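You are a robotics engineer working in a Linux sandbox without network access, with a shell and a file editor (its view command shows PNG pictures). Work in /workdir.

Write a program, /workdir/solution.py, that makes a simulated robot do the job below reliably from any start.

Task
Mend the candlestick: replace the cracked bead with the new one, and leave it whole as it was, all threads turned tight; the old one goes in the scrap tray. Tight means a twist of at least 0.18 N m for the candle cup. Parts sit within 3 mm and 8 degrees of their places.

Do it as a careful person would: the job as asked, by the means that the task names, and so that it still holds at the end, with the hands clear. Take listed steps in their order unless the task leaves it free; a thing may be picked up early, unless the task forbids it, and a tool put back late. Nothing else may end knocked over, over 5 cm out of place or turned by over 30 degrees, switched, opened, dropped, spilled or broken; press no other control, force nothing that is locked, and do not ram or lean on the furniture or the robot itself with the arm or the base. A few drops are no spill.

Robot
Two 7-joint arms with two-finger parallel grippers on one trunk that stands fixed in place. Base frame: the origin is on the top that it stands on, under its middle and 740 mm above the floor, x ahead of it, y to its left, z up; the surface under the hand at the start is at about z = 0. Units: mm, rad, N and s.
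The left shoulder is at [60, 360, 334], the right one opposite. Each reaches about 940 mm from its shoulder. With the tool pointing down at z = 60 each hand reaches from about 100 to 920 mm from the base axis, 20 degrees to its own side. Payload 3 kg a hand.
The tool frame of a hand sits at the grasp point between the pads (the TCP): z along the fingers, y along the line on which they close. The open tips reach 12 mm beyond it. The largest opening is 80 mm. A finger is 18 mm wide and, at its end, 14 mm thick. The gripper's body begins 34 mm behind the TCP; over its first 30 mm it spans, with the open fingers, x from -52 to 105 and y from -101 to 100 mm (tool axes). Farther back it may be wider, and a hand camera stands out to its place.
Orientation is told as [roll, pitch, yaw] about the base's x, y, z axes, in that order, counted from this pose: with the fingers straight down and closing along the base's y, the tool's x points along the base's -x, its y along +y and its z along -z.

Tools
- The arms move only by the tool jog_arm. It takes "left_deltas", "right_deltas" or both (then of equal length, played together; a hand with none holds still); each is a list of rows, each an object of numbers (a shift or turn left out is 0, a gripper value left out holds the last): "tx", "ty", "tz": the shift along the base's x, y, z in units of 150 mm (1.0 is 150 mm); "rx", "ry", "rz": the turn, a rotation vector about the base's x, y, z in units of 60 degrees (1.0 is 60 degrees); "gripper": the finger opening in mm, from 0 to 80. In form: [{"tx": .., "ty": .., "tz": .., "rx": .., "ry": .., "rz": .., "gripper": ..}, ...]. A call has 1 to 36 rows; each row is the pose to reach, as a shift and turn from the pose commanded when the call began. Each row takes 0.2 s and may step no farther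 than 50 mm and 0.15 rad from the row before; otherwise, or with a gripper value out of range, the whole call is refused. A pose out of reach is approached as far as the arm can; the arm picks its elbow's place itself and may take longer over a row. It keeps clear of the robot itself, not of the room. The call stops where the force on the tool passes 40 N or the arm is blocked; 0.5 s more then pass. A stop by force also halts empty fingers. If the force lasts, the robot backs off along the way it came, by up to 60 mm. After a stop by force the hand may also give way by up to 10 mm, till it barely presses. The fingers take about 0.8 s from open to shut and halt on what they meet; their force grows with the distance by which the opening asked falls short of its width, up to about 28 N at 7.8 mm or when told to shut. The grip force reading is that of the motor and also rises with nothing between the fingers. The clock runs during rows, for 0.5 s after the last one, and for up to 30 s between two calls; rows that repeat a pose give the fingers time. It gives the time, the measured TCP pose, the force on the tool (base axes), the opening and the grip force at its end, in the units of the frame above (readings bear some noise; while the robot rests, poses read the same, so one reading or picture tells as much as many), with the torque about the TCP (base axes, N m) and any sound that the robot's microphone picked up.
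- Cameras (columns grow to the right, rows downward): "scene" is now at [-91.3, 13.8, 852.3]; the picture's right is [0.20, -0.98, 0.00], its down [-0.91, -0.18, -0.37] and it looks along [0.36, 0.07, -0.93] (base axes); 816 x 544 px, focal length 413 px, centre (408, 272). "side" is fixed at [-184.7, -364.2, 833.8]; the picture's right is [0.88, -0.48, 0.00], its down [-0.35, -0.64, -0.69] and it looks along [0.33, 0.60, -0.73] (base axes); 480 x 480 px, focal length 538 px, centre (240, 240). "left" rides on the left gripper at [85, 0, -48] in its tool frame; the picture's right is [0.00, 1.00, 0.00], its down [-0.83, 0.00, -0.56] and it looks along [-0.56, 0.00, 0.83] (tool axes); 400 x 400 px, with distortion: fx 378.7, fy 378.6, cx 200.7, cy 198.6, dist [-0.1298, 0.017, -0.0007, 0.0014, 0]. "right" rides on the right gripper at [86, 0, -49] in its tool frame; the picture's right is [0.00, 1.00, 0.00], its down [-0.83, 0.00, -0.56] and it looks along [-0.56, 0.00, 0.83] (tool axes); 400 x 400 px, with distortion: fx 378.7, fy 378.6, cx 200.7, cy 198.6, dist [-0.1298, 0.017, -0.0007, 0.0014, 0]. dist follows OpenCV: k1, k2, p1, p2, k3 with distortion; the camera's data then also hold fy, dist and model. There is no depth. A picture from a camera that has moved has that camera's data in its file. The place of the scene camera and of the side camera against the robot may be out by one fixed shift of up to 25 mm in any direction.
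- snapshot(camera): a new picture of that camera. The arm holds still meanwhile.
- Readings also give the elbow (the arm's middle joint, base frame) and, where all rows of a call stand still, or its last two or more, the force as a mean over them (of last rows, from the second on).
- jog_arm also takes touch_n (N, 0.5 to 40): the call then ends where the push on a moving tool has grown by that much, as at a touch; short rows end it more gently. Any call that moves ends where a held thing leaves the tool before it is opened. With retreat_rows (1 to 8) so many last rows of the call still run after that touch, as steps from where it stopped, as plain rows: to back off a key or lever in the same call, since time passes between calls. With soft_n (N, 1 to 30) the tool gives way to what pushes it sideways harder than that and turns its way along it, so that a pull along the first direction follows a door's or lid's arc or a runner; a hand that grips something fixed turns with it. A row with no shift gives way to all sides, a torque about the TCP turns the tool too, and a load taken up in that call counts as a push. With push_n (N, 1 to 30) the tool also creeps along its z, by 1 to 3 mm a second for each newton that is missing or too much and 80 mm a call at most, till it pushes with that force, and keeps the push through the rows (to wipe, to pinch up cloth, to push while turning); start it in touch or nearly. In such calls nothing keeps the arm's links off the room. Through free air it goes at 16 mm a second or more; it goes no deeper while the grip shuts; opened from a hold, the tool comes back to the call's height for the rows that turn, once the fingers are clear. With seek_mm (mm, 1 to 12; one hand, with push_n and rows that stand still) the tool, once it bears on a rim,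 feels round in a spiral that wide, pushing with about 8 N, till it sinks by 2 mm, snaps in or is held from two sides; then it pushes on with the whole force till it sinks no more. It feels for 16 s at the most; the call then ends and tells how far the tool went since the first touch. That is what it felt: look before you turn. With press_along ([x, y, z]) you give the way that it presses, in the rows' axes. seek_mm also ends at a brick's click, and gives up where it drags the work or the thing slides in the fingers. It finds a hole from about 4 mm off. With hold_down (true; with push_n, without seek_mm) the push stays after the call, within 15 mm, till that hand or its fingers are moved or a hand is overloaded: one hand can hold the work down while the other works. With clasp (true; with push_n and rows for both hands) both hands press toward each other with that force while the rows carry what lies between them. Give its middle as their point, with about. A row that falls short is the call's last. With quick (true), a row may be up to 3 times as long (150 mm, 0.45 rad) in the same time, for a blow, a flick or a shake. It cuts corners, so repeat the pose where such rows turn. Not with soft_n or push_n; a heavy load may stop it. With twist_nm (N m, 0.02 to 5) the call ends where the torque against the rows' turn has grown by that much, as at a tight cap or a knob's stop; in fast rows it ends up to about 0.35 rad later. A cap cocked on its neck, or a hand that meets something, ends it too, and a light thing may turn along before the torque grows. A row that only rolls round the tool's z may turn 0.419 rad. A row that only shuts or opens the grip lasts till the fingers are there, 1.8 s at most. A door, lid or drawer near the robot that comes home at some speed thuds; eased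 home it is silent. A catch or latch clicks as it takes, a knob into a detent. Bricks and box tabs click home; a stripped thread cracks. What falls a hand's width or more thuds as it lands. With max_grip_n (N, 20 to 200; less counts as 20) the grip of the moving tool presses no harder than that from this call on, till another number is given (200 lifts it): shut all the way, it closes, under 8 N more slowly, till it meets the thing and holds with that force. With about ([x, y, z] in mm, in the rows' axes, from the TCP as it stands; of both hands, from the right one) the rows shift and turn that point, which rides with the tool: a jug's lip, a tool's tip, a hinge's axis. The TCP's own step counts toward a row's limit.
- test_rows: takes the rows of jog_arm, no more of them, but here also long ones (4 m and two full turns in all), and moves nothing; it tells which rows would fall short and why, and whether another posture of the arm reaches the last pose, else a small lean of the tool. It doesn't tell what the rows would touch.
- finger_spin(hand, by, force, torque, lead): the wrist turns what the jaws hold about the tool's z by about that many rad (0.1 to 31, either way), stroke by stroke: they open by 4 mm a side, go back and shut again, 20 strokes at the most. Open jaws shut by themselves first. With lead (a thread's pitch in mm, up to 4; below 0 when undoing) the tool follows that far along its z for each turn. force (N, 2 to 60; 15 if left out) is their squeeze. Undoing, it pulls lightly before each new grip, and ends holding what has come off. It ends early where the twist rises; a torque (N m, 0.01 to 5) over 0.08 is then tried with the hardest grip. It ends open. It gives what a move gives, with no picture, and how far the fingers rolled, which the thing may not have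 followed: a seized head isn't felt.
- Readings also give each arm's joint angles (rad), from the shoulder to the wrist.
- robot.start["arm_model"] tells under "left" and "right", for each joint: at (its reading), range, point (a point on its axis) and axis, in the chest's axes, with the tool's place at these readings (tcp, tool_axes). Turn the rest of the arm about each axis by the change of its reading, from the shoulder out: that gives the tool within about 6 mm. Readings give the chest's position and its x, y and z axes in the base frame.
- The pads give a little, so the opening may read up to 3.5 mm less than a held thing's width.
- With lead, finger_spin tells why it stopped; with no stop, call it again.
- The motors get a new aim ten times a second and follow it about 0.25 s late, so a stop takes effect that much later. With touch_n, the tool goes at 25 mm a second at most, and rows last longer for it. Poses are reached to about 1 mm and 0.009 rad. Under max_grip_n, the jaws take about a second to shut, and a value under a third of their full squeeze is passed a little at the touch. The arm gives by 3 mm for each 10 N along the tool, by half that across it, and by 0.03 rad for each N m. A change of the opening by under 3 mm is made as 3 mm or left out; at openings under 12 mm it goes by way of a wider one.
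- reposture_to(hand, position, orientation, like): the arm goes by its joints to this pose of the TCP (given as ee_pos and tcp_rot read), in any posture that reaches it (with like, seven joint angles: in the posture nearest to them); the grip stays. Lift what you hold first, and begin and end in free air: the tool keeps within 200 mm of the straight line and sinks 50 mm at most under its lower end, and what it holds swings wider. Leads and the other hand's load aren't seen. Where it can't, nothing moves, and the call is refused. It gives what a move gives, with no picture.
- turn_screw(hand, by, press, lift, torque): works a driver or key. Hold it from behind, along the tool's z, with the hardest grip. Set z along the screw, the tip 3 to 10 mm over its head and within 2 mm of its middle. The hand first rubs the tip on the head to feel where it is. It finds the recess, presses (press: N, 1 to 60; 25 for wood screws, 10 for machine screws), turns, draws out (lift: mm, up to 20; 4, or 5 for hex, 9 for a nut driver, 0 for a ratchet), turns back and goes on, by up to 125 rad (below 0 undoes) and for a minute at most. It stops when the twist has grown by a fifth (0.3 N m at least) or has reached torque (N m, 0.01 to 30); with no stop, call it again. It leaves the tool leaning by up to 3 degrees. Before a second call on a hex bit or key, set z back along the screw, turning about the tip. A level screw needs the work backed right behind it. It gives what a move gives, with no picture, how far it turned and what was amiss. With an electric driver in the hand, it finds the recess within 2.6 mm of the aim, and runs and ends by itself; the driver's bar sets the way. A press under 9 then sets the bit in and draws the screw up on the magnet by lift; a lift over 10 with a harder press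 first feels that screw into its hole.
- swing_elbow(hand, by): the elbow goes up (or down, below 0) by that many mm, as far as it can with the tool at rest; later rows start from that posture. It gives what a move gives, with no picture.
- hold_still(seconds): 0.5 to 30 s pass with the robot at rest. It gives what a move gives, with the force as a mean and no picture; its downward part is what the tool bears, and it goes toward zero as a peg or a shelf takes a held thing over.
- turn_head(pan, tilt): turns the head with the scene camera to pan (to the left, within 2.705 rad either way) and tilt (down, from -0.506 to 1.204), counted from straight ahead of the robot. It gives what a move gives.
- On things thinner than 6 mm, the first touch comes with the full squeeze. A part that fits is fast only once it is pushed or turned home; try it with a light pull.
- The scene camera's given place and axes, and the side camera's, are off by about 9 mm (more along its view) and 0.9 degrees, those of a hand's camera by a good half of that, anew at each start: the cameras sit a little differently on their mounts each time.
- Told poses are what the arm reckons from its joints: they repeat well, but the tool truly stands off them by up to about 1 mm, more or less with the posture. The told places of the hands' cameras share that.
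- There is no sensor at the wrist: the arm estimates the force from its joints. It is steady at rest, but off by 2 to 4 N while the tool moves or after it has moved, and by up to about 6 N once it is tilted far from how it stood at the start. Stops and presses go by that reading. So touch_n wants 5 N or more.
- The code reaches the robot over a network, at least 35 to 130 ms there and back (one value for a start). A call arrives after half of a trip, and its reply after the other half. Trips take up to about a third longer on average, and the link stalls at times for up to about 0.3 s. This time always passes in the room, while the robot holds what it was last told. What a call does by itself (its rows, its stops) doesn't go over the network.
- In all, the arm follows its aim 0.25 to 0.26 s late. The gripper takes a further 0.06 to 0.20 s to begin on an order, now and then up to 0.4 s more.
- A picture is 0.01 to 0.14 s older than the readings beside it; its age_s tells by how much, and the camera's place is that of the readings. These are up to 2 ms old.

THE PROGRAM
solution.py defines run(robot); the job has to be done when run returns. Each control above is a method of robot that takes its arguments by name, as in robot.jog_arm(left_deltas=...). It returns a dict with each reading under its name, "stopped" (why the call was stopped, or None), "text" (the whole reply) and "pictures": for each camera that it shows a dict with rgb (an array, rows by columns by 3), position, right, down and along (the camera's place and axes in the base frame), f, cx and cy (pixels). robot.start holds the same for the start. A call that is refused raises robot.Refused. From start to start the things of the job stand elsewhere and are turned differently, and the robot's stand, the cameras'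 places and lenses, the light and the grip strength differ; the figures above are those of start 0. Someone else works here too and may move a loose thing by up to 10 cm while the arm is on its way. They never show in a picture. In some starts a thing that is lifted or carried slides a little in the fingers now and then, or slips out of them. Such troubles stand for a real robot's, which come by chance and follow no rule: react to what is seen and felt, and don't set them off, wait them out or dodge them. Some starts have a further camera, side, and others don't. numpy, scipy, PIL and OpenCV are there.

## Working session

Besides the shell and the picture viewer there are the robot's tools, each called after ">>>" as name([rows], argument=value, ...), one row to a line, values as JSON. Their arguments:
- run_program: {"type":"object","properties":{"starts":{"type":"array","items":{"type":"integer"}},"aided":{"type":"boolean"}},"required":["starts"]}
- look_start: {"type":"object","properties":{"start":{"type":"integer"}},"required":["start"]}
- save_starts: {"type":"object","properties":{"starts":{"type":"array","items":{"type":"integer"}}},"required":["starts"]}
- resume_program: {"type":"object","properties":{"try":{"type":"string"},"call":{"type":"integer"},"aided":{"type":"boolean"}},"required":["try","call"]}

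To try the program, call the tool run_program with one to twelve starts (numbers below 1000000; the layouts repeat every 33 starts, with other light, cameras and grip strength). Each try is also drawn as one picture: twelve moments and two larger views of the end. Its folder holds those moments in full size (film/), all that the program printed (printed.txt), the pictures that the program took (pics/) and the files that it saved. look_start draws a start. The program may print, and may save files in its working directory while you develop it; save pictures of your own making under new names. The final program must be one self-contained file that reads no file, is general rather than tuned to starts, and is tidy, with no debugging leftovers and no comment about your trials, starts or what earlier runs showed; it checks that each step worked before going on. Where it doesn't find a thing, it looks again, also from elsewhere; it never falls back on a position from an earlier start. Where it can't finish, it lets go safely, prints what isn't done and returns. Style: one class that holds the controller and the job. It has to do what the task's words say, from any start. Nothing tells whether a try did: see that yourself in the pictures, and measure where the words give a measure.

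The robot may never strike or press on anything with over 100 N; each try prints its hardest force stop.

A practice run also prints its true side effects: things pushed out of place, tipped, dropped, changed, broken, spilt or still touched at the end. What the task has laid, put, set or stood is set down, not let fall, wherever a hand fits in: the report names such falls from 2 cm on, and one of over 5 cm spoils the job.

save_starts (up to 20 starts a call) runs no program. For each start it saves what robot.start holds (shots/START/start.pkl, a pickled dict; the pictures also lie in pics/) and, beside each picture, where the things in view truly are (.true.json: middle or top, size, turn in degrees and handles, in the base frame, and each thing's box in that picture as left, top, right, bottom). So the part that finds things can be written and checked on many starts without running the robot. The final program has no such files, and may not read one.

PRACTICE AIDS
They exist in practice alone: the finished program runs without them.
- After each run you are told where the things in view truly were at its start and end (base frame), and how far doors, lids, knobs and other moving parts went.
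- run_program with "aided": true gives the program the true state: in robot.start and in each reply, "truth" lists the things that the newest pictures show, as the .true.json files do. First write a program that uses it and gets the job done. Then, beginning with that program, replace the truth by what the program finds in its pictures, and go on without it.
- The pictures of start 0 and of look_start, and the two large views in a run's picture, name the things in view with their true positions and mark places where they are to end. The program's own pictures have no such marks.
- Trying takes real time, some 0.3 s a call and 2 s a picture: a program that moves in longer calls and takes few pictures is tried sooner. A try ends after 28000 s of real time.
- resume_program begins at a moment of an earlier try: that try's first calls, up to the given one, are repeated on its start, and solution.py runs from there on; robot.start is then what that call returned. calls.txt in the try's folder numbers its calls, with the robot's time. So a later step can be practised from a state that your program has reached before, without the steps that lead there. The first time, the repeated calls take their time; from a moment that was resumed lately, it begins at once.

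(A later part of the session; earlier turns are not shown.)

```bash
cd /workdir && cat src/c_see.py
```

```text
    # ------------------------------------------------------------------ pictures

    @staticmethod
    def frame(axis):
        """The shortest turn that takes the vertical to axis."""
        pivot = np.cross(UP, axis) + [1e-9, 0, 0]
        angle = math.atan2(np.linalg.norm(pivot), axis[2])
        return Rotation.from_rotvec(pivot / np.linalg.norm(pivot) * angle).as_matrix()

    @staticmethod
    def ring(radius, height, count=16):
        angles = np.arange(count) * 2 * np.pi / count
        return np.stack([radius * np.cos(angles), radius * np.sin(angles), np.full(count, height)], 1)

    @staticmethod
    def grid(centre, radius, step):
        """A column of level points around centre."""
        ticks = np.arange(-radius, radius + step / 2, step)
        return centre + np.stack(np.meshgrid(ticks, ticks, [0]), -1).reshape(-1, 1, 3)

    def view(self, camera=None):
        """Take a picture and prepare it for the search of colours and edges."""
        camera = camera or self.hand
        view = dict(self.robot.snapshot(camera=camera)["pictures"][camera], camera=camera, likeness={})
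        view["axes"] = np.array([view["right"], view["down"], view["along"]], float).T
        view["rgb"] = np.asarray(view["rgb"], np.float32)
        soft = cv2.GaussianBlur(view["rgb"], (0, 0), 1.0) + 6
        view["light"] = soft.mean(2)
        chroma = np.log(soft[..., [0, 2]] / soft[..., 1:2])
        table = self.sample(chroma, self.project(view, self.grid(MIDDLE, 170, 8)))[:, 0]
        table = table[np.linalg.norm(table - TABLE_COLOUR, axis=1) < 0.12]
        if camera not in self.cast and len(table) > 150:
            self.cast[camera] = np.median(table, 0) - TABLE_COLOUR
        view["chroma"] = (chroma - self.cast.get(camera, 0)).astype(np.float32)
        view["blinds"] = []
        if camera in HANDS:
            (place, turn), gap = self.pose(), self.reading("opening") / 2
            finger = np.array([(x, gap + y, z) for x in (-11, 11) for y, z in ((0, 13), (16, 13), (0, -34), (30, -34))])
            view["blinds"] = [place + (finger * [1, side, 1]) @ turn.T for side in (-1, 1)]
        return view

    def likeness(self, view, name):
        """How much each pixel looks like the colour of a thing, from 0 to 1."""
        if name == "dark":
            return np.log(view["light"]) / -0.45
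        if name == "ground":
            return np.maximum(self.likeness(view, "table"), self.likeness(view, "tray"))
        if name not in view["likeness"]:
            a, b, spread = (np.array(value, np.float32) for value in COLOURS[name])
            along = ((view["chroma"] - a) @ (b - a) / ((b - a) @ (b - a))).clip(0, 1)
            off = view["chroma"] - a - along[..., None] * (b - a)
            view["likeness"][name] = np.exp(-(off ** 2).sum(2) / (2 * spread ** 2))
        return view["likeness"][name]

    def eye(self, view):
        """A camera's place and axes, with what has been learnt about its mount."""
        mount = self.mount[view["camera"]]
        return view["position"] + view["axes"] @ mount[:3], view["axes"] @ Rotation.from_rotvec(mount[3:]).as_matrix()

    def project(self, view, points):
        place, axes = self.eye(view)
        local = (points - place) @ axes
        x, y = (np.clip(local[..., k] / local[..., 2].clip(10, None), -1.3, 1.3) for k in (0, 1))
        k1, k2, p1, p2, k3 = view.get("dist", (0, 0, 0, 0, 0))
        r = x * x + y * y
        gain = 1 + r * (k1 + r * (k2 + r * k3))
        x, y = x * gain + 2 * p1 * x * y + p2 * (r + 2 * x * x), y * gain + p1 * (r + 2 * y * y) + 2 * p2 * x * y
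        return np.stack([view["f"] * x + view["cx"], view.get("fy", view["f"]) * y + view["cy"]], -1)

    def ahead(self, view, points):
        """Which points lie in front of the camera."""
        place, axes = self.eye(view)
        return (points - place) @ axes[:, 2] > 20

    @staticmethod
    def sample(image, pixels):
        """An image's values at a table of pixels; zero outside."""
        return cv2.remap(image, pixels.astype(np.float32), None, cv2.INTER_LINEAR)

    def stack_bodies(self, place, stack):
        """The candlestick with these parts on it, as (name, middle, axes) for each body."""
        bodies = [("foot", place, np.eye(3))] + [(name, place + PARTS[name]["seat"] * UP, np.eye(3)) for name in stack]
        return bodies + ([] if "cup" in stack else [("rod " + stack[-1], place, np.eye(3))])

    @staticmethod
    def pieces(name):
        if not name.startswith("rod"):
            return SHAPES[name]
        under = PARTS[name.split()[1]]
        return [[(3, under["seat"] + under["height"] / 2), (3, ROD_TOP - 0.8), (2.2, ROD_TOP)]]

    def outlines(self, view, bodies, others=()):
        """The visible outlines of bodies, which others may hide, and a mask of all that they cover.

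        Each outline is (index of the body, points in its frame, normals in the picture, colour inside).
        """
        eye = self.eye(view)[0]
        solids = [(np.linalg.norm(middle + axes[:, 2] * np.mean(piece, 0)[1] - eye), index, piece)
                  for index, (name, middle, axes) in enumerate([*bodies, *others]) if self.ahead(view, middle)
                  for piece in self.pieces(name)]
        solids += [(0, None, blind) for blind in view["blinds"]]
        covered = np.zeros(view["light"].shape, np.uint8)
        found = []

        def add(index, loop, colour, low=-np.inf, high=np.inf):
            pixels = self.project(view, middle + loop @ axes.T)
            length = np.r_[0, np.linalg.norm(np.roll(pixels, -1, 0) - pixels, axis=1).clip(1e-6).cumsum()]
            steps = np.linspace(0, length[-1], int(np.clip(length[-1] / 5, 16, 90)), endpoint=False)
            points, before, after = (np.stack([np.interp(steps + d, length[:-1], c, period=length[-1]) for c in loop.T], 1)
                                     for d in (0, -1.5, 1.5))
            at, before, after = (self.project(view, middle + p @ axes.T) for p in (points, before, after))
            normals = (after - before)[:, ::-1] * [1, -1]
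            normals *= np.sign(((at - at.mean(0)) * normals).sum()) / (np.linalg.norm(normals, axis=1)[:, None] + 1e-9)
            seen = ((at > 2) & (at < np.array(covered.shape[::-1]) - 3)).all(1)
            seen &= (self.sample(covered, at[None])[0] == 0) & (points[:, 2] > low + 0.1) & (points[:, 2] < high - 0.1)
            if seen.any():
                found.append((index, points[seen], normals[seen], colour))

        for _, index, piece in sorted(solids, key=first):
            if index is None:
                hull = cv2.convexHull(self.project(view, piece).astype(np.float32))[:, 0]
            else:
                name, middle, axes = [*bodies, *others][index]
                surface = np.concatenate([self.ring(radius, height, 64) for radius, height in piece])
                pixels = self.project(view, middle + surface @ axes.T).astype(np.float32)
                corners = cv2.convexHull(pixels, returnPoints=False)[:, 0]
                hull = pixels[corners]
                lowest, last = piece == self.pieces(name)[0], piece == self.pieces(name)[-1]
                joints = -np.inf if lowest else piece[0][1], np.inf if last else piece[-1][1]
                if index < len(bodies) and np.ptp(hull, axis=0).min() > 1:
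                    add(index, surface[corners], name if name in COLOURS else "dark" if name == "foot" else None, *joints)
                    for radius, height, inside, steep in RINGS.get(name.split()[0], ()) * last:
                        sight = (eye - middle) @ axes - height * UP
                        if sight[2] * np.sign(height) > steep * np.linalg.norm(sight):
                            add(index, self.ring(radius, height, 64), inside)
            cv2.fillConvexPoly(covered, hull.round().astype(np.int32), 255)
            cv2.polylines(covered, [hull.round().astype(np.int32)], True, 255, 3)
        return found, covered

    def edges(self, view, pixels, normals, colour, reach):
        """The best edge within reach of each pixel along its normal: how far out, and whether it is clear."""
        steps = np.arange(-reach - 4, reach + 4.01, 0.5)
        rays = pixels[:, None] + steps[:, None] * normals[:, None]
        aside = normals[:, None, ::-1] * [1, -1]
        profile = np.mean([self.sample(view["rgb"], rays + aside * d) for d in (-1.2, 0, 1.2)], 0)
        profile = 255 * (profile / 255) ** 2
        slope = profile[:, 7:-5] - profile[:, 5:-7] + 0.6 * (profile[:, 8:-4] - profile[:, 4:-8])
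        strength = np.linalg.norm(slope, axis=2)
        merit = strength / (2 * profile[:, 6:-6].mean(2) + 25) * np.exp(-0.3 * (steps[6:-6] / reach) ** 2)
        if colour in ("dark", "bright"):
            merit *= (slope.sum(2) > 0) == (colour == "dark")
        elif colour:
            like = self.sample(self.likeness(view, colour), rays)
            merit *= (0.35 + like[:, :-12]) * (1.2 - like[:, 12:])
        inside = ((rays > 1) & (rays < np.array(view["light"].shape[::-1]) - 2)).all(2)
        merit *= inside[:, 4:-8] & inside[:, 8:-4]
        peaks = (strength[:, 1:-1] >= strength[:, :-2]) & (strength[:, 1:-1] > strength[:, 2:])
        rows, best = np.arange(len(pixels)), (merit[:, 1:-1] * peaks).argmax(1) + 1
        a, b, c = (strength[rows, best + d] for d in (-1, 0, 1))
        offset = steps[best + 6] + 0.25 * (c - a) / np.maximum(2 * b - a - c, 1e-6)
        return offset, peaks[rows, best - 1] & (merit[rows, best] > 0.05)

    def fit(self, views, build, spread, reaches=(7, 4, 2.5), others=()):
        """Fit the bodies that build(values) gives to the edges in views.

        spread tells how far each value may lie from zero. Gives the values, for each body the share
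        of its outline that was found in its place, and a merit by which to compare fits.
        """
        values = np.zeros(len(spread))
        for reach in reaches:
            bodies, marks = build(values), []
            for view in views:
                for index, points, normals, colour in self.outlines(view, bodies, others)[0]:
                    pixels = self.project(view, bodies[index][1] + points @ bodies[index][2].T)
                    offset, clear = self.edges(view, pixels, normals, colour, reach)
                    marks.append((view, index, points, normals, (pixels * normals).sum(1) + offset, clear))

            def misses(values):
                bodies = build(values)
                return [(self.project(view, bodies[index][1] + points @ bodies[index][2].T) * normals).sum(1) - edge
                        for view, index, points, normals, edge, _ in marks]

            def errors(values):
                off = np.concatenate([[]] + [miss[mark[-1]] for miss, mark in zip(misses(values), marks)])
                scale = reach / 4
                return np.r_[np.sign(off) * scale * np.sqrt(np.log1p((off / scale) ** 2)), values / spread]

            values = least_squares(errors, values, x_scale=spread, max_nfev=15).x
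        sought, found = np.zeros((2, len(build(values))))
        for miss, mark in zip(misses(values), marks):
            sought[mark[1]] += len(miss)
            found[mark[1]] += (mark[-1] & (abs(miss) < 1.4)).sum()
        return values, found / sought.clip(8), (found - 0.4 * sought).sum()

    def bodies(self, but=None):
        """The candlestick, the loose parts and the held one as they are known, except but."""
        found = [(name, centre, self.frame(axis)) for name, (centre, axis) in self.loose.items() if name != but]
        if self.stick is not None and but != "stick":
            found += self.stack_bodies(self.stick, self.stack)
        if self.held and but != self.held[0]:
            (name, centre, axis), (place, turn) = self.held, self.pose()
            found.append((name, place + turn @ centre, self.frame(turn @ axis)))
        return found

    def probes(self, name):
        """Sets of a colour, points about a thing's place that show it, and points that don't."""
        ring = self.ring
        if name == "stick":
            top = PARTS[self.stack[-1]]
            return [("dark", ring(45, 17), ring(60, 0)), ("table", ring(62, 0), ring(10, 51)),
                    (self.stack[-1], ring(0.75 * top["radius"], top["seat"] + 0.3 * top["height"]), ring(40, top["seat"]))]
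        if name == "tray":
            edge = ring(2, 0, 24) + [0, 0, 1]
            edge[:, :2] /= abs(edge[:, :2]).max(1, keepdims=True)
            inner, outer = (edge * [TRAY[0] + d, TRAY[1] + d, 18] for d in (-6, 8))
            return [("tray", inner, outer), ("table", outer, inner)]
        if name == "leaflet":
            length, depth, height = LEAFLET
            edge = [(u, 0) for u in np.linspace(-1, 1, 12)] + [(u, v) for u in (-1, 1) for v in (0.1, 0.2, 0.3, 0.4)]
            inner = np.array([(u * (length - 9), depth * (v - 0.96), height * (v + 0.04)) for u, v in edge])
            outer = np.array([(u * (length + 12), depth * (v - 1) - (0 if v else 12), height * v) for u, v in edge])
            return [("paper", inner, outer), ("table", outer, inner)]
        radius = PARTS[name]["radius"]
        inner, outer = np.r_[ring(0.72 * radius, 0, 12), ring(0.45 * radius, 0, 6)], ring(34, 0)
        return [(name, inner, outer), ("ground", outer, inner)]

    def locate(self, view, name, centre, radius):
        """Search a picture for a thing within radius of centre: its rough place, yaw and score."""
        free = (self.outlines(view, [], self.bodies(name))[1] == 0).astype(np.float32)
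        if name in PARTS and self.leaflet is not None:
            tent = np.array([(u, v, 1 - abs(v)) for u in np.linspace(-1, 1, 15) for v in np.linspace(-1, 1, 15)]) * LEAFLET
            tent = tent @ self.spin(2, self.leaflet[2]).T + [*self.leaflet[:2], 0]
            pixels = self.project(view, tent[self.ahead(view, tent)])
            if len(pixels):
                cv2.fillConvexPoly(free, cv2.convexHull(pixels.round().astype(np.int32)), 0)
        probes = [(np.dstack([self.likeness(view, colour) * free, free]), *sides) for colour, *sides in self.probes(name)]
        yaws = {"tray": np.arange(12) * np.pi / 12, "leaflet": np.arange(-8, 9) * 0.08 - np.pi / 2}.get(name, np.zeros(1))
        step = {"tray": 9, "leaflet": 12}.get(name, max(3, radius / 80))
        for fine in (False, True):
            places, scores = self.grid(centre, radius, step), []
            for yaw in yaws:
                score = np.ones(len(places))
                for thing, blank in self.blanks:
                    score *= (thing != name) | (np.linalg.norm(places[:, 0, :2] - blank[:2], axis=1) > 25)
                for image, *sides in probes:
                    inner, outer = (self.sample(image, self.project(view, places + side @ self.spin(2, yaw).T)).mean(1)
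                                    for side in sides)
                    contrast = inner[:, 0] / (inner[:, 1] + 1e-6) - outer[:, 0] / (outer[:, 1] + 1e-6)
                    score = score * contrast.clip(0, 1.2) * (2.5 * np.minimum(inner[:, 1], outer[:, 1]) - 0.5).clip(0, 1)
                scores.append(score ** (1 / len(probes)))
            scores = np.array(scores)
            row, best = np.unravel_index(scores.argmax(), scores.shape)
            if fine:
                weight = (scores - 0.95 * scores.max()).clip(0) + 1e-12
                return weight.sum(0) @ places[:, 0] / weight.sum(), weight.sum(1) @ yaws / weight.sum(), scores.max()
            centre, radius, step = places[best, 0], 2 * step, step / 4
            yaws = yaws[row] + (np.arange(-4, 5) * (yaws[1] - yaws[0]) / 4 if len(yaws) > 1 else np.zeros(1))
```

```bash
cd /workdir && cat src/d_look.py; cat dev/log.py
```

```text
    # ------------------------------------------------------------------ finding things

    def watch(self, target, distance, lean, extra=0.0):
        """Take a picture of target with the hand's camera, from the side that is easiest."""
        turns = self.aim(YAWS, lean)
        places = target - turns @ (LENS + distance * SIGHT)
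        ways = self.ways(places[:, None], turns[:, None], extra=extra)
        row = self.enter(way for way in ways if self.rooms(way[2], self.obstacles()).min() > 15)
        return self.view(), YAWS[row]

    def notice(self, view, name, centre=MIDDLE, radius=420):
        """Note where a picture shows a thing; tells whether it does."""
        height = PARTS[name]["height"] / 2 if name in PARTS else 0
        place, yaw, score = self.locate(view, name, np.array([*centre[:2], height]), radius)
        if score < 0.5:
            return False
        if name in PARTS:
            self.loose[name] = place, UP
        else:
            setattr(self, name, place if name == "stick" else (*place[:2], yaw))
        return True

    def survey(self):
        """Get both arms out of the way and look over the table from the head."""
        for self.hand in HANDS:
            self.stand_by()
        self.now = self.robot.turn_head(pan=0.0, tilt=1.2)
        self.overview = self.view("scene")
        self.notice(self.overview, "leaflet", *LEAFLET_SITE)
        self.lost = [name for name in ("stick", "tray", "new") if not self.notice(self.overview, name)]
        self.surveyed = self.stick
        if self.stick is not None:
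            self.take_over(min(HANDS, key=self.handicap))

    def handicap(self, hand):
        """What it costs an arm to work at the candlestick."""
        self.hand = hand
        turns = self.aim(YAWS, PARTS["cracked"]["lean"])
        paths = self.paths(np.tile(self.stick + PARTS["cracked"]["seat"] * UP, (len(YAWS), 1)), turns, 100)
        ways = self.strokes(np.pi)[0], self.ways(paths, turns[:, None], "cracked", 60)
        return sum(way[0][0] if way else 50 for way in ways) + self.stick[1] * SHOULDER[hand][1] / 40000

    def take_over(self, hand):
        """Go on with this hand, the other standing by."""
        self.swap = False
        self.hand = HANDS[1 - HANDS.index(hand)]
        self.stand_by()
        self.hand = hand

    def lookouts(self):
        """Pictures in which to search, from more and more places."""
        yield self.view()
        self.stand_by()
        yield self.view("scene")
        for x, y in ((90, 0), (250, -180), (250, 180), (60, 190), (60, -190), (330, 0), (300, 400), (300, -400)):
            try:
                yield self.watch(np.array([x, y, 0.0]), 380, 0.7)[0]
            except LookupError:
                continue

    def search(self, name):
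        """Find a thing that isn't where it was thought to be."""
        if name in PARTS and self.on_rod(name):
            self.stack.append(name)
        elif not any(self.notice(view, name, MIDDLE, 480) for view in self.lookouts()):
            self.blanks = []
            self.troubles += 5
            raise RuntimeError(f"can't find {NAMES[name]}")
        self.lost.remove(name)

    def miss(self, name, place):
        """Give a thing up for lost, as it isn't at place."""
        self.loose.pop(name, None)
        self.lost.insert(0, name)
        self.blanks.append((name, place))
        raise RuntimeError(f"{NAMES[name]} isn't where it was")

    def doubt(self, but):
        """Have the other loose things looked for again, as one of them may have been moved into the way."""
        self.lost += [name for name in (*self.loose, "tray") if name not in (but, "cracked", *self.lost)]

    def on_rod(self, name):
        """Whether a part has dropped onto the rod."""
        if self.stick is None or name in self.loose or (name,) not in (order[len(self.stack):][:1] for order in (FOUND, MENDED)):
            return False
        view = self.watch(self.stick + 110 * UP, 220, 0.0)[0]
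        return self.fit_stick([view], self.stack + [name], (14, 7, 4, 2.5))[1][len(self.stack) + 1] > 0.55

    def fit_stick(self, views, stack, reaches, mount=False):
        """Fit the candlestick, its parts with their play on the rod, and if asked the camera's mount."""
        guess = self.mount[self.hand]

        def build(values):
            if mount:
                self.mount[self.hand] = guess + values[-6:]
            bodies = self.stack_bodies(self.stick + [*values[:2], 0], stack)
            for k, name in enumerate(stack):
                play = [*values[3 + 2 * k:5 + 2 * k], values[2] * (name == "cup")]
                bodies[k + 1] = name, bodies[k + 1][1] + play, np.eye(3)
            return bodies

        spread = [10, 10, 3] + [0.4, 0.4] * len(stack) + [5, 5, 7, 0.006, 0.006, 0.006] * mount
        values, support, _ = self.fit(views, build, np.array(spread), reaches, self.bodies("stick"))
        return build(values), support

    def sight_stick(self, view):
        """Measure the candlestick; gives the middle of its top part."""
        for again in (False, True):
            if again and not self.notice(view, "stick", self.stick, 130):
                break
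            bodies, support = self.fit_stick([view], self.stack, (14, 7, 4, 2.5))
            if support[len(self.stack)] > 0.45 and np.sort(support)[-2] > 0.45:
                self.stick = bodies[0][1]
                return bodies[len(self.stack)][1]
        return self.miss("stick", self.stick)

    def calibrate(self):
        """Learn how the hand's camera sits from several views of the candlestick, and right the survey."""
        views, yaws = [], []
        for height, distance, lean in ((120, 235, 0.0), (135, 200, 0.0), (150, 180, 0.6), (160, 150, 0.0)):
            alike = sum(np.maximum(np.cos(YAWS - yaw) + 0.4, 0) for yaw in yaws) if lean == 0 else 0
            try:
                view, yaw = self.watch(self.stick + height * UP, distance, lean, 3 * alike)
            except LookupError:
                continue
            if not views and not self.notice(view, "stick", self.stick, 130):
                self.miss("stick", self.stick)
            views.append(view)
            yaws += [yaw] * (lean == 0)
        if len(views) < 3:
            raise LookupError(f"the {self.hand} arm has too few views of the candlestick")
        for _ in range(3):
            bodies, support = self.fit_stick(views, self.stack, (24, 14, 8, 4, 2.5), mount=True)
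            self.stick = bodies[0][1]
        if min(np.median(support), support[len(self.stack)]) < 0.6:
            self.mount[self.hand] = np.zeros(6)
            raise RuntimeError("the views of the candlestick don't agree")
        if not self.calibrated and self.surveyed is not None and np.linalg.norm(self.stick - self.surveyed) < 55:
            self.mount["scene"][:3] = (self.stick - self.surveyed) @ self.overview["axes"]
            self.notice(self.overview, "leaflet", *LEAFLET_SITE)
            for name in {"tray", "new"} - set(self.lost):
                self.notice(self.overview, name)
        self.calibrated.add(self.hand)

    def resting(self, name, place, axis):
        """The middle of a part that lies at place with its axis so, on the table or in the tray."""
        level = max(radius * math.hypot(*axis[:2]) - height * axis[2] for piece in SHAPES[name] for radius, height in piece)
        return np.array([*place[:2], level + TRAY[3] * self.in_tray(place)])

    def in_tray(self, place, margin=0):
        if self.tray is None:
            return False
        local = (place[:2] - self.tray[:2]) @ self.spin(2, self.tray[2])[:2, :2]
        return bool((abs(local) < np.array(TRAY[:2]) - margin).all())

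    def sight_loose(self, view, name):
        """Measure where a loose part lies and how; gives its middle and its axis."""
        known, (x, y, z) = self.loose[name]
        if not self.notice(view, name, known, 130):
            self.miss(name, known)
        place, others = self.loose[name][0], self.bodies(name)
        blob = self.likeness(view, name) * (self.outlines(view, [], others)[1] == 0) > 0.5
        for _ in range(3):
            places = self.grid(place, 27, 1.5)
            place = np.average(places[:, 0], 0, self.sample(blob.astype(np.float32), self.project(view, places))[:, 0] + 1e-3)

        def attempt(shift, yaw, tilt, give):
            def build(values):
                axis = self.spin(2, yaw + values[3]) @ self.spin(1, tilt + values[4]) @ UP
                return [(name, self.resting(name, place + shift, axis) + values[:3], self.frame(axis))]

            values, support, merit = self.fit([view], build, np.array([8, 8, 0.5, 0.3, give]), (16, 9, 5, 2.5), others)
            _, centre, axes = build(values)[0]
            ray = centre - self.eye(view)[0]
            return merit, support[0], centre - values[2] * ray / ray[2], axes[:, 2]

        best = max((attempt(shift, 0, 0, 1e-4) for shift in (0 * UP, *self.ring(5, 0, 5))), key=first)
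        if best[1] < 0.8:
            tilts, give = CUP_TILTS if name == "cup" else BEAD_TILTS
            starts = [(known - place, math.atan2(y, x), math.atan2(math.hypot(x, y), z))]
            starts += [(0, yaw, tilt) for yaw in YAWS[::2] for tilt in tilts]
            tilted = max((attempt(*start, give) for start in starts), key=first)
            best = tilted if tilted[0] > best[0] + 5 and tilted[3][2] < 0.98 else best
        if best[1] < 0.45:
            self.miss(name, place)
        self.loose[name] = best[2:]
        return best[2:]

    def sight_held(self, view):
        """Measure how the held part sits between the fingers; tells whether it could be made out."""
        (name, centre, axis), (place, turn) = self.held, self.pose()

        def attempt(sag, tilt):
            def posed(values):
                return centre + values[:3] - sag * UP @ turn, Rotation.from_rotvec([*values[3:], 0]).apply(axis)

            def build(values):
                middle, along = posed(values)
                return [(name, place + turn @ middle, self.frame(turn @ along))]

            values, support, merit = self.fit([view], build, np.array([0.8, 1, 0.8, tilt / 10, tilt]), (12, 6, 3, 2.5))
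            return merit, support[0], *posed(values)

        best = attempt(0, 1e-4)
        for tilt, margin in ((1e-4, 3), (0.15, 8)):
            other = max((attempt(sag, tilt) for sag in (-3, 0, 3, 6, 10)), key=first)
            if other[0] > best[0] + margin and (tilt < 0.1 or other[3] @ axis < math.cos(0.07)):
                best = other
        if best[1] > 0.5:
            self.held = name, *best[2:]
        return best[1] > 0.5


import pickle, time, traceback
VERBOSE = False
TRUE = {"new": "bead", "cracked": "cracked bead", "flat": "flat bead", "small": "small bead", "cup": "candle cup", "large": "large bead", "stick": "candlestick foot", "tray": "scrap tray"}
class Spy:
    def __init__(s, robot):
        s.r = robot; s.start = robot.start; s.Refused = robot.Refused; s.truth = {}; s.n = 0; s.pics = 0; s.recs = []; s.ms = []; s.errs = []; s.m = None; s.clock = 0; s.note(robot.start)
    def note(s, rep):
        s.clock = rep.get("clock", s.clock)
        for t in rep.get("truth", ()): s.truth[t["name"]] = t
        s.fresh = {t["name"] for t in rep.get("truth", ())}
    def __getattr__(s, name):
        def call(**k):
            s.n += 1
            try: rep = getattr(s.r, name)(**k)
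            except s.Refused as e:
                print(f"      [{s.n}] {name} REFUSED {e}"); raise
            s.note(rep); h = s.m.hand; s.ms.append(rep.get(h + '_moment', [0, 0, 0])[2])
            if name == "snapshot":
                s.pics += 1; m = s.m
                p = dict(rep["pictures"][k["camera"]])
                s.recs.append(dict(n=s.n, cam=k["camera"], pic=p, now={a: b for a, b in m.now.items() if a not in ("pictures", "arm_model")}, truth=dict(s.truth), hand=h, held=m.held, stack=list(m.stack), stick=m.stick, loose=dict(m.loose), tray=m.tray, mount={a: b.copy() for a, b in m.mount.items()}, cast=dict(m.cast)))
                print(f"      [{s.n}] picture {s.pics} {k['camera']}")
            elif VERBOSE or rep.get("stopped") or "sound" in rep.get("text", "") or "push_n" in k or "touch_n" in k or name == "hold_still":
                extra = {a: b for a, b in k.items() if not a.endswith("deltas") and a not in ("like", "position", "orientation")}
                snd = [l for l in rep.get("text", "").split("\n") if "sound" in l]
                print(f"      [{s.n}] {name} {extra} p{rep[h + '_ee_pos']} yaw {rep[h + '_tcp_rot'][2]:.2f} F{rep[h + '_contact_force']} M{rep[h + '_moment']} op {rep[h + '_opening']} {rep[h + '_joint angles'] if VERBOSE or 'push_n' in k or rep.get('stopped') else ''} {str(rep.get('stopped'))[:110]} {snd or ''}" + (" foot " + s.show("stick") + " cup " + s.show("cup") if "push_n" in k else ""))
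            return rep
        return call
    def show(s, name):
        t = s.truth.get(TRUE[name])
        return "?" if not t else f"{[int(v) for v in t.get('centre') or t.get('top')]} y{t['yaw']:.0f} t{t.get('tilt')}" + ("" if TRUE[name] in s.fresh else " (old)")
def brief(v):
    if isinstance(v, (tuple, list)): return "(" + ", ".join(brief(x) for x in v) + ")"
    if isinstance(v, np.ndarray): return str(np.round(v, 2).tolist()) if v.size < 12 else "array"
    if isinstance(v, dict): return "view"
    return f"{v:.2f}" if isinstance(v, float) else str(v)
def wrap(name, top):
    f = getattr(Mender, name)
    def g(m, *a, **k):
        s = m.robot
        if top: print(f"[{s.n}] t={s.clock:.0f} cpu={time.process_time():.0f} {name} {brief(a)} {m.hand}")
        if name == "hop": was = m.joints()
        r = f(m, *a, **k)
        if name == "slide" and not r: s.errs.append(m.pose()[0] - a[0])
        if name == "hop" and (not r or abs(m.chain(m.joints())[0] - m.chain(a[0])[0]).max() > 12): print(f"      hop {r} from {brief(was)} to {brief(a[0])} got {brief(m.joints()) if r else ''} room {m.rooms(a[0], m.obstacles())[2:].min():.0f} {m.arm_room(a[0], m.obstacles()):.0f}")
        if name == "fit": print(f"      fit {np.round(r[0], 2).tolist()} support {np.round(r[1], 2).tolist()}") if len(r[0]) > 5 else None
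        elif name == "locate": print(f"      locate {a[1]} {brief(r)} true {s.show(a[1]) if a[1] in TRUE else ''}")
        elif name == "sight_stick": print(f"   stick {brief(m.stick)} top {brief(r)} true {s.show('stick')} {s.show(m.stack[-1])}")
        elif name == "sight_loose": print(f"   loose {a[1]} {brief(r)} true {s.show(a[1])}")
        elif name == "sight_held":
            p, R = m.pose(); print(f"   held {r} {brief(m.held)} world {brief(p + R @ m.held[1])} tilt {math.degrees(math.acos(min(1, (R @ m.held[2])[2]))):.1f} true {s.show(m.held[0])}")
        elif name == "seize": print(f"   seized {brief(m.held)} op {m.reading('opening')} grip {m.reading('grip_force')} true {s.show(a[0])} foot {s.show('stick')}")
        elif name == "enter": print(f"   entered row {r} q {brief(m.joints())} p {brief(m.pose()[0])} t={s.clock:.0f}")
        elif name == "calibrate": print("   mount", np.round(m.mount[m.hand], 4).tolist(), "stick", brief(m.stick), "true", s.show("stick"), "tray", brief(m.tray), s.show("tray"), "new", brief(m.loose.get("new")), s.show("new"))
        elif name == "reach" and not r: print(f"   reach {r} {brief(m.pose()[0] - a[0])}")
        elif name == "tighten": print(f"   wound {m.wound:.2f} twists {brief(m.twists)} M {s.ms[-3:]} rel {(s.truth['candle cup']['yaw'] - s.truth['candlestick foot']['yaw']) % 360 if s.truth else ''}")
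        elif name == "handicap": print("   handicap", a[0], brief(r))
        elif name == "route" and len(r) != 1: print("      route", len(r))
        return r
    setattr(Mender, name, g)
for _n in ("survey", "search", "calibrate", "scrap", "thread", "park", "unscrew", "take_bead", "pick", "tighten", "lifts_stick", "stand_by"): wrap(_n, True)
for _n in ("fit", "locate", "sight_stick", "sight_loose", "sight_held", "seize", "enter", "handicap", "route", "reach", "hop", "slide"): wrap(_n, False)
def run(robot):
    import contextlib, collections
    with open("log.txt", "w") as f, contextlib.redirect_stdout(f): run_logged(robot)
    lines = open("log.txt").read().split("\n")
    for k, n in collections.Counter(l for l in lines if l.startswith(("Trouble", "Not done", "The candle", "Traceback"))).items(): print(n, k[:90])
def run_logged(robot):
    spy = Spy(robot); m = spy.m = Mender(spy)
    try:
        if "prepare" in globals(): prepare(m)
        m.run()
    except Exception: traceback.print_exc(file=__import__("sys").stdout)
    finally:
        print("slide errors", np.percentile(abs(np.array(spy.errs + [np.zeros(3)])), [68, 95], axis=0).round(2).tolist())
        print("END t", spy.clock, "calls", spy.n, "pics", spy.pics, {k: spy.show(k) for k in TRUE}); pickle.dump(spy.recs, open("data.pkl", "wb"))
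```

```bash
cd /workdir && ls runs | tail -30; for s in 25 114 117; do echo == $s; grep -n -B14 -A6 "didn't find the rod" runs/034_start$s/log.txt | cut -c1-220; done
```

```text
030_start105
030_start106
030_start107
030_start108
030_start109
030_start110
030_start111
031_start107
031_start108
032_start107
033_start35
033_start39
033_start43
033_start45
033_start47
033_start48
033_start52
033_start55
034_start112
034_start113
034_start114
034_start115
034_start116
034_start117
034_start118
034_start119
034_start120
034_start121
034_start25
034_start43
== 25
240-      [227] jog_arm {'touch_n': 10} p[119.9, 181.3, 25.4] yaw 1.83 F[-0.3, 0.6, -1.9] M[-0.04, -0.01, -0.02] op 45.2  None 
241-   seized (cup, [-0.02, 0.0, 6.3], [-0.0, 0.0, -1.0]) op 29.6 grip 22.9 true [120, 180, 20] y3 t0 foot [228, 110, 81] y-91 t0
242-[229] t=356 cpu=28 thread () right
243-      route 2
244-   entered row 7 q [1.28, 0.13, -0.02, 2.29, 0.0, 0.73, -0.58] p [220.0, 140.4, 197.9] t=358
245-      [232] picture 36 right
246-   held True (cup, [1.01, -0.02, 9.17], [0.0, 0.0, -1.0]) world [220.25, 139.39, 188.73] tilt 0.2 true [220, 140, 187] y6 t1
247-      fit [0.29, 0.6, -0.0, 0.22, -0.04, 0.27, 0.1, 0.22, 0.06, -0.58, 0.44] support [1.0, 1.0, 1.0, 1.0, 0.97, 1.0]
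248-   stick [228.2, 110.32, 0.0] top [227.62, 110.76, 140.0] true [228, 110, 81] y-91 t0 [228, 110, 140] y-104 t0
249-      [235] jog_arm {'touch_n': 12} p[228.4, 111.9, 190.3] yaw 1.83 F[-0.5, -1.3, -0.2] M[0.13, -0.02, -0.04] op 29.6 [1.251, 0.079, -0.023, 2.377, 0.005, 0.691, -0.611] stopped in row 7 (right hand): the force on th
250-[235] t=363 cpu=29 lifts_stick () right
251-      [237] picture 37 right
252-      fit [2.21, -2.36, 0.0, -0.37, -0.04, -0.43, -0.47, -0.1, 0.07, -0.39, -0.51] support [0.4, 0.73, 0.88, 0.37, 0.28, 0.12]
253-      fit [0.12, 0.36, 0.0, 0.24, -0.35, 0.29, -0.03, 0.33, -0.07, -0.59, 0.38] support [0.99, 0.97, 1.0, 1.0, 0.94, 1.0]
254:Trouble: the candle cup didn't find the rod.
255-[238] t=366 cpu=30 thread () right
256-      route 2
257-   entered row 13 q [1.23, 0.0, 0.06, 2.44, -0.0, 0.7, -2.11] p [196.6, 101.9, 200.9] t=370
258-      [241] picture 38 right
259-   held True (cup, [1.37, 0.42, 8.3], [-0.0, 0.0, -1.0]) world [198.05, 101.82, 192.6] tilt 0.1 true [197, 102, 191] y95 t1
260-      fit [0.16, -0.27, -0.0, 0.31, 0.06, 0.38, 0.22, 0.18, 0.14, -0.89, -0.04] support [1.0, 1.0, 1.0, 1.0, 0.99, 0.94]
== 114
221-   entered row 16 q [0.9, 0.31, -0.17, 2.51, 0.77, 0.96, 0.29] p [277.9, 68.8, 61.4] t=330
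222-      [207] picture 34 left
223-      locate small ([239.7, 59.62, 13.0], 0.00, 0.89) true [239, 60, 13] y151 t0
224-   loose small ([239.42, 59.92, 13.0], [-0.0, -0.0, 1.0]) true [239, 60, 13] y151 t0
225-      [210] jog_arm {'touch_n': 10} p[239.9, 60.1, 16.3] yaw 0.21 F[0.2, -1.2, -0.4] M[0.43, -0.06, 0.13] op 50.2  None 
226-   seized (small, [-1.65, -0.0, 3.05], [0.64, 0.0, -0.76]) op 32.6 grip 29.8 true [239, 60, 13] y151 t0 foot [240, -78, 81] y135 t0
227-[212] t=338 cpu=27 thread () left
228-      route 2
229-   entered row 1 q [0.97, 0.18, -0.07, 2.26, 0.72, 1.14, 0.71] p [271.2, -68.7, 188.5] t=341
230-      [215] picture 35 left
231-   held True (small, [-2.47, 0.4, 2.67], [0.64, 0.0, -0.76]) world [271.25, -68.26, 184.87] tilt 0.1 true [270, -69, 185] y154 t0
232-      fit [-0.05, -1.02, 0.0, -0.0, -0.0, -0.0, -0.0, 0.4, 0.7] support [0.99, 0.0, 0.0, 1.0, 0.44]
233-   stick [239.63, -78.05, 0.0] top [240.03, -77.35, 117.5] true [240, -78, 81] y135 t0 [240, -78, 118] y61 t0
234-      [218] jog_arm {'touch_n': 12} p[240.3, -79.2, 175.8] yaw 0.27 F[-0.1, -2.8, -0.3] M[0.42, 0.03, -0.21] op 32.6 [0.998, 0.178, -0.024, 2.306, 0.768, 1.079, 0.716] stopped in row 8 (left hand): the force on the t
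235:Trouble: the small bead didn't find the rod.
236-[219] t=346 cpu=28 thread () left
237-      route 2
238-   entered row 20 q [1.17, 0.48, -0.02, 1.76, 0.07, 1.6, 0.07] p [255.1, -105.8, 188.6] t=349
239-      [222] picture 36 left
240-   held True (small, [-1.87, 0.16, 3.6], [0.64, 0.0, -0.76]) world [254.78, -104.94, 184.65] tilt 0.3 true [254, -105, 185] y82 t2
241-      fit [-0.25, 0.7, 0.0, -0.0, -0.0, -0.0, 0.0, 0.36, -0.1] support [1.0, 0.0, 0.0, 1.0, 0.56]
== 117
281-      route 2
282-   entered row 66 q [1.14, 0.61, 0.25, 1.95, -0.26, 1.31, -0.02] p [174.4, 89.7, 63.1] t=439
283-      [280] picture 39 right
284-      locate new ([172.79, 46.45, 18.0], 0.00, 0.97) true [175, 48, 18] y-65 t0
285-   loose new ([174.73, 47.47, 18.0], [-0.0, -0.0, 1.0]) true [175, 48, 18] y-65 t0
286-      [283] jog_arm {'touch_n': 10} p[175.1, 51.6, 17.6] yaw 1.57 F[-1.1, 2.4, -0.5] M[-0.31, -0.09, 0.27] op 54.6  None 
287-   seized (new, [3.68, 0.0, 2.05], [0.64, 0.0, -0.76]) op 38.1 grip 45.5 true [175, 48, 18] y-65 t0 foot [92, 207, 81] y-100 t0
288-[285] t=448 cpu=25 thread () right
289-      route 3
290-   entered row 22 q [1.16, 0.21, 0.16, 2.26, 1.03, 0.76, 1.03] p [123.7, 189.2, 189.4] t=453
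291-      [289] picture 40 right
292-   held True (new, [5.54, -0.29, -0.13], [0.64, 0.0, -0.76]) world [119.95, 191.01, 193.07] tilt 0.0 true [120, 191, 189] y176 t2
293-   stick [91.78, 207.72, 0.0] top [91.93, 207.63, 51.0] true [92, 207, 81] y-100 t0 [92, 207, 51] y-99 t0
294-      [292] jog_arm {'touch_n': 12} p[96.1, 206.1, 178.5] yaw -0.52 F[0.8, -2.6, 1.5] M[0.12, 0.18, -0.04] op 37.6 [1.194, 0.258, 0.201, 2.232, 1.063, 0.707, 1.047] stopped in row 5 (right hand): the force on the too
295:Trouble: the new bead didn't find the rod.
296-[293] t=458 cpu=26 thread () right
297-      route 3
298-   entered row 22 q [0.39, 0.35, 0.96, 2.3, 0.75, 0.58, 1.19] p [123.6, 189.8, 186.0] t=463
299-      [297] picture 41 right
300-   held True (new, [5.98, -0.68, 0.16], [0.64, 0.0, -0.76]) world [119.19, 191.53, 189.72] tilt 0.2 true [120, 192, 186] y176 t2
301-   stick [91.52, 207.34, 0.0] top [91.55, 207.34, 51.0] true [92, 207, 81] y-100 t0 [92, 207, 51] y-99 t0
```

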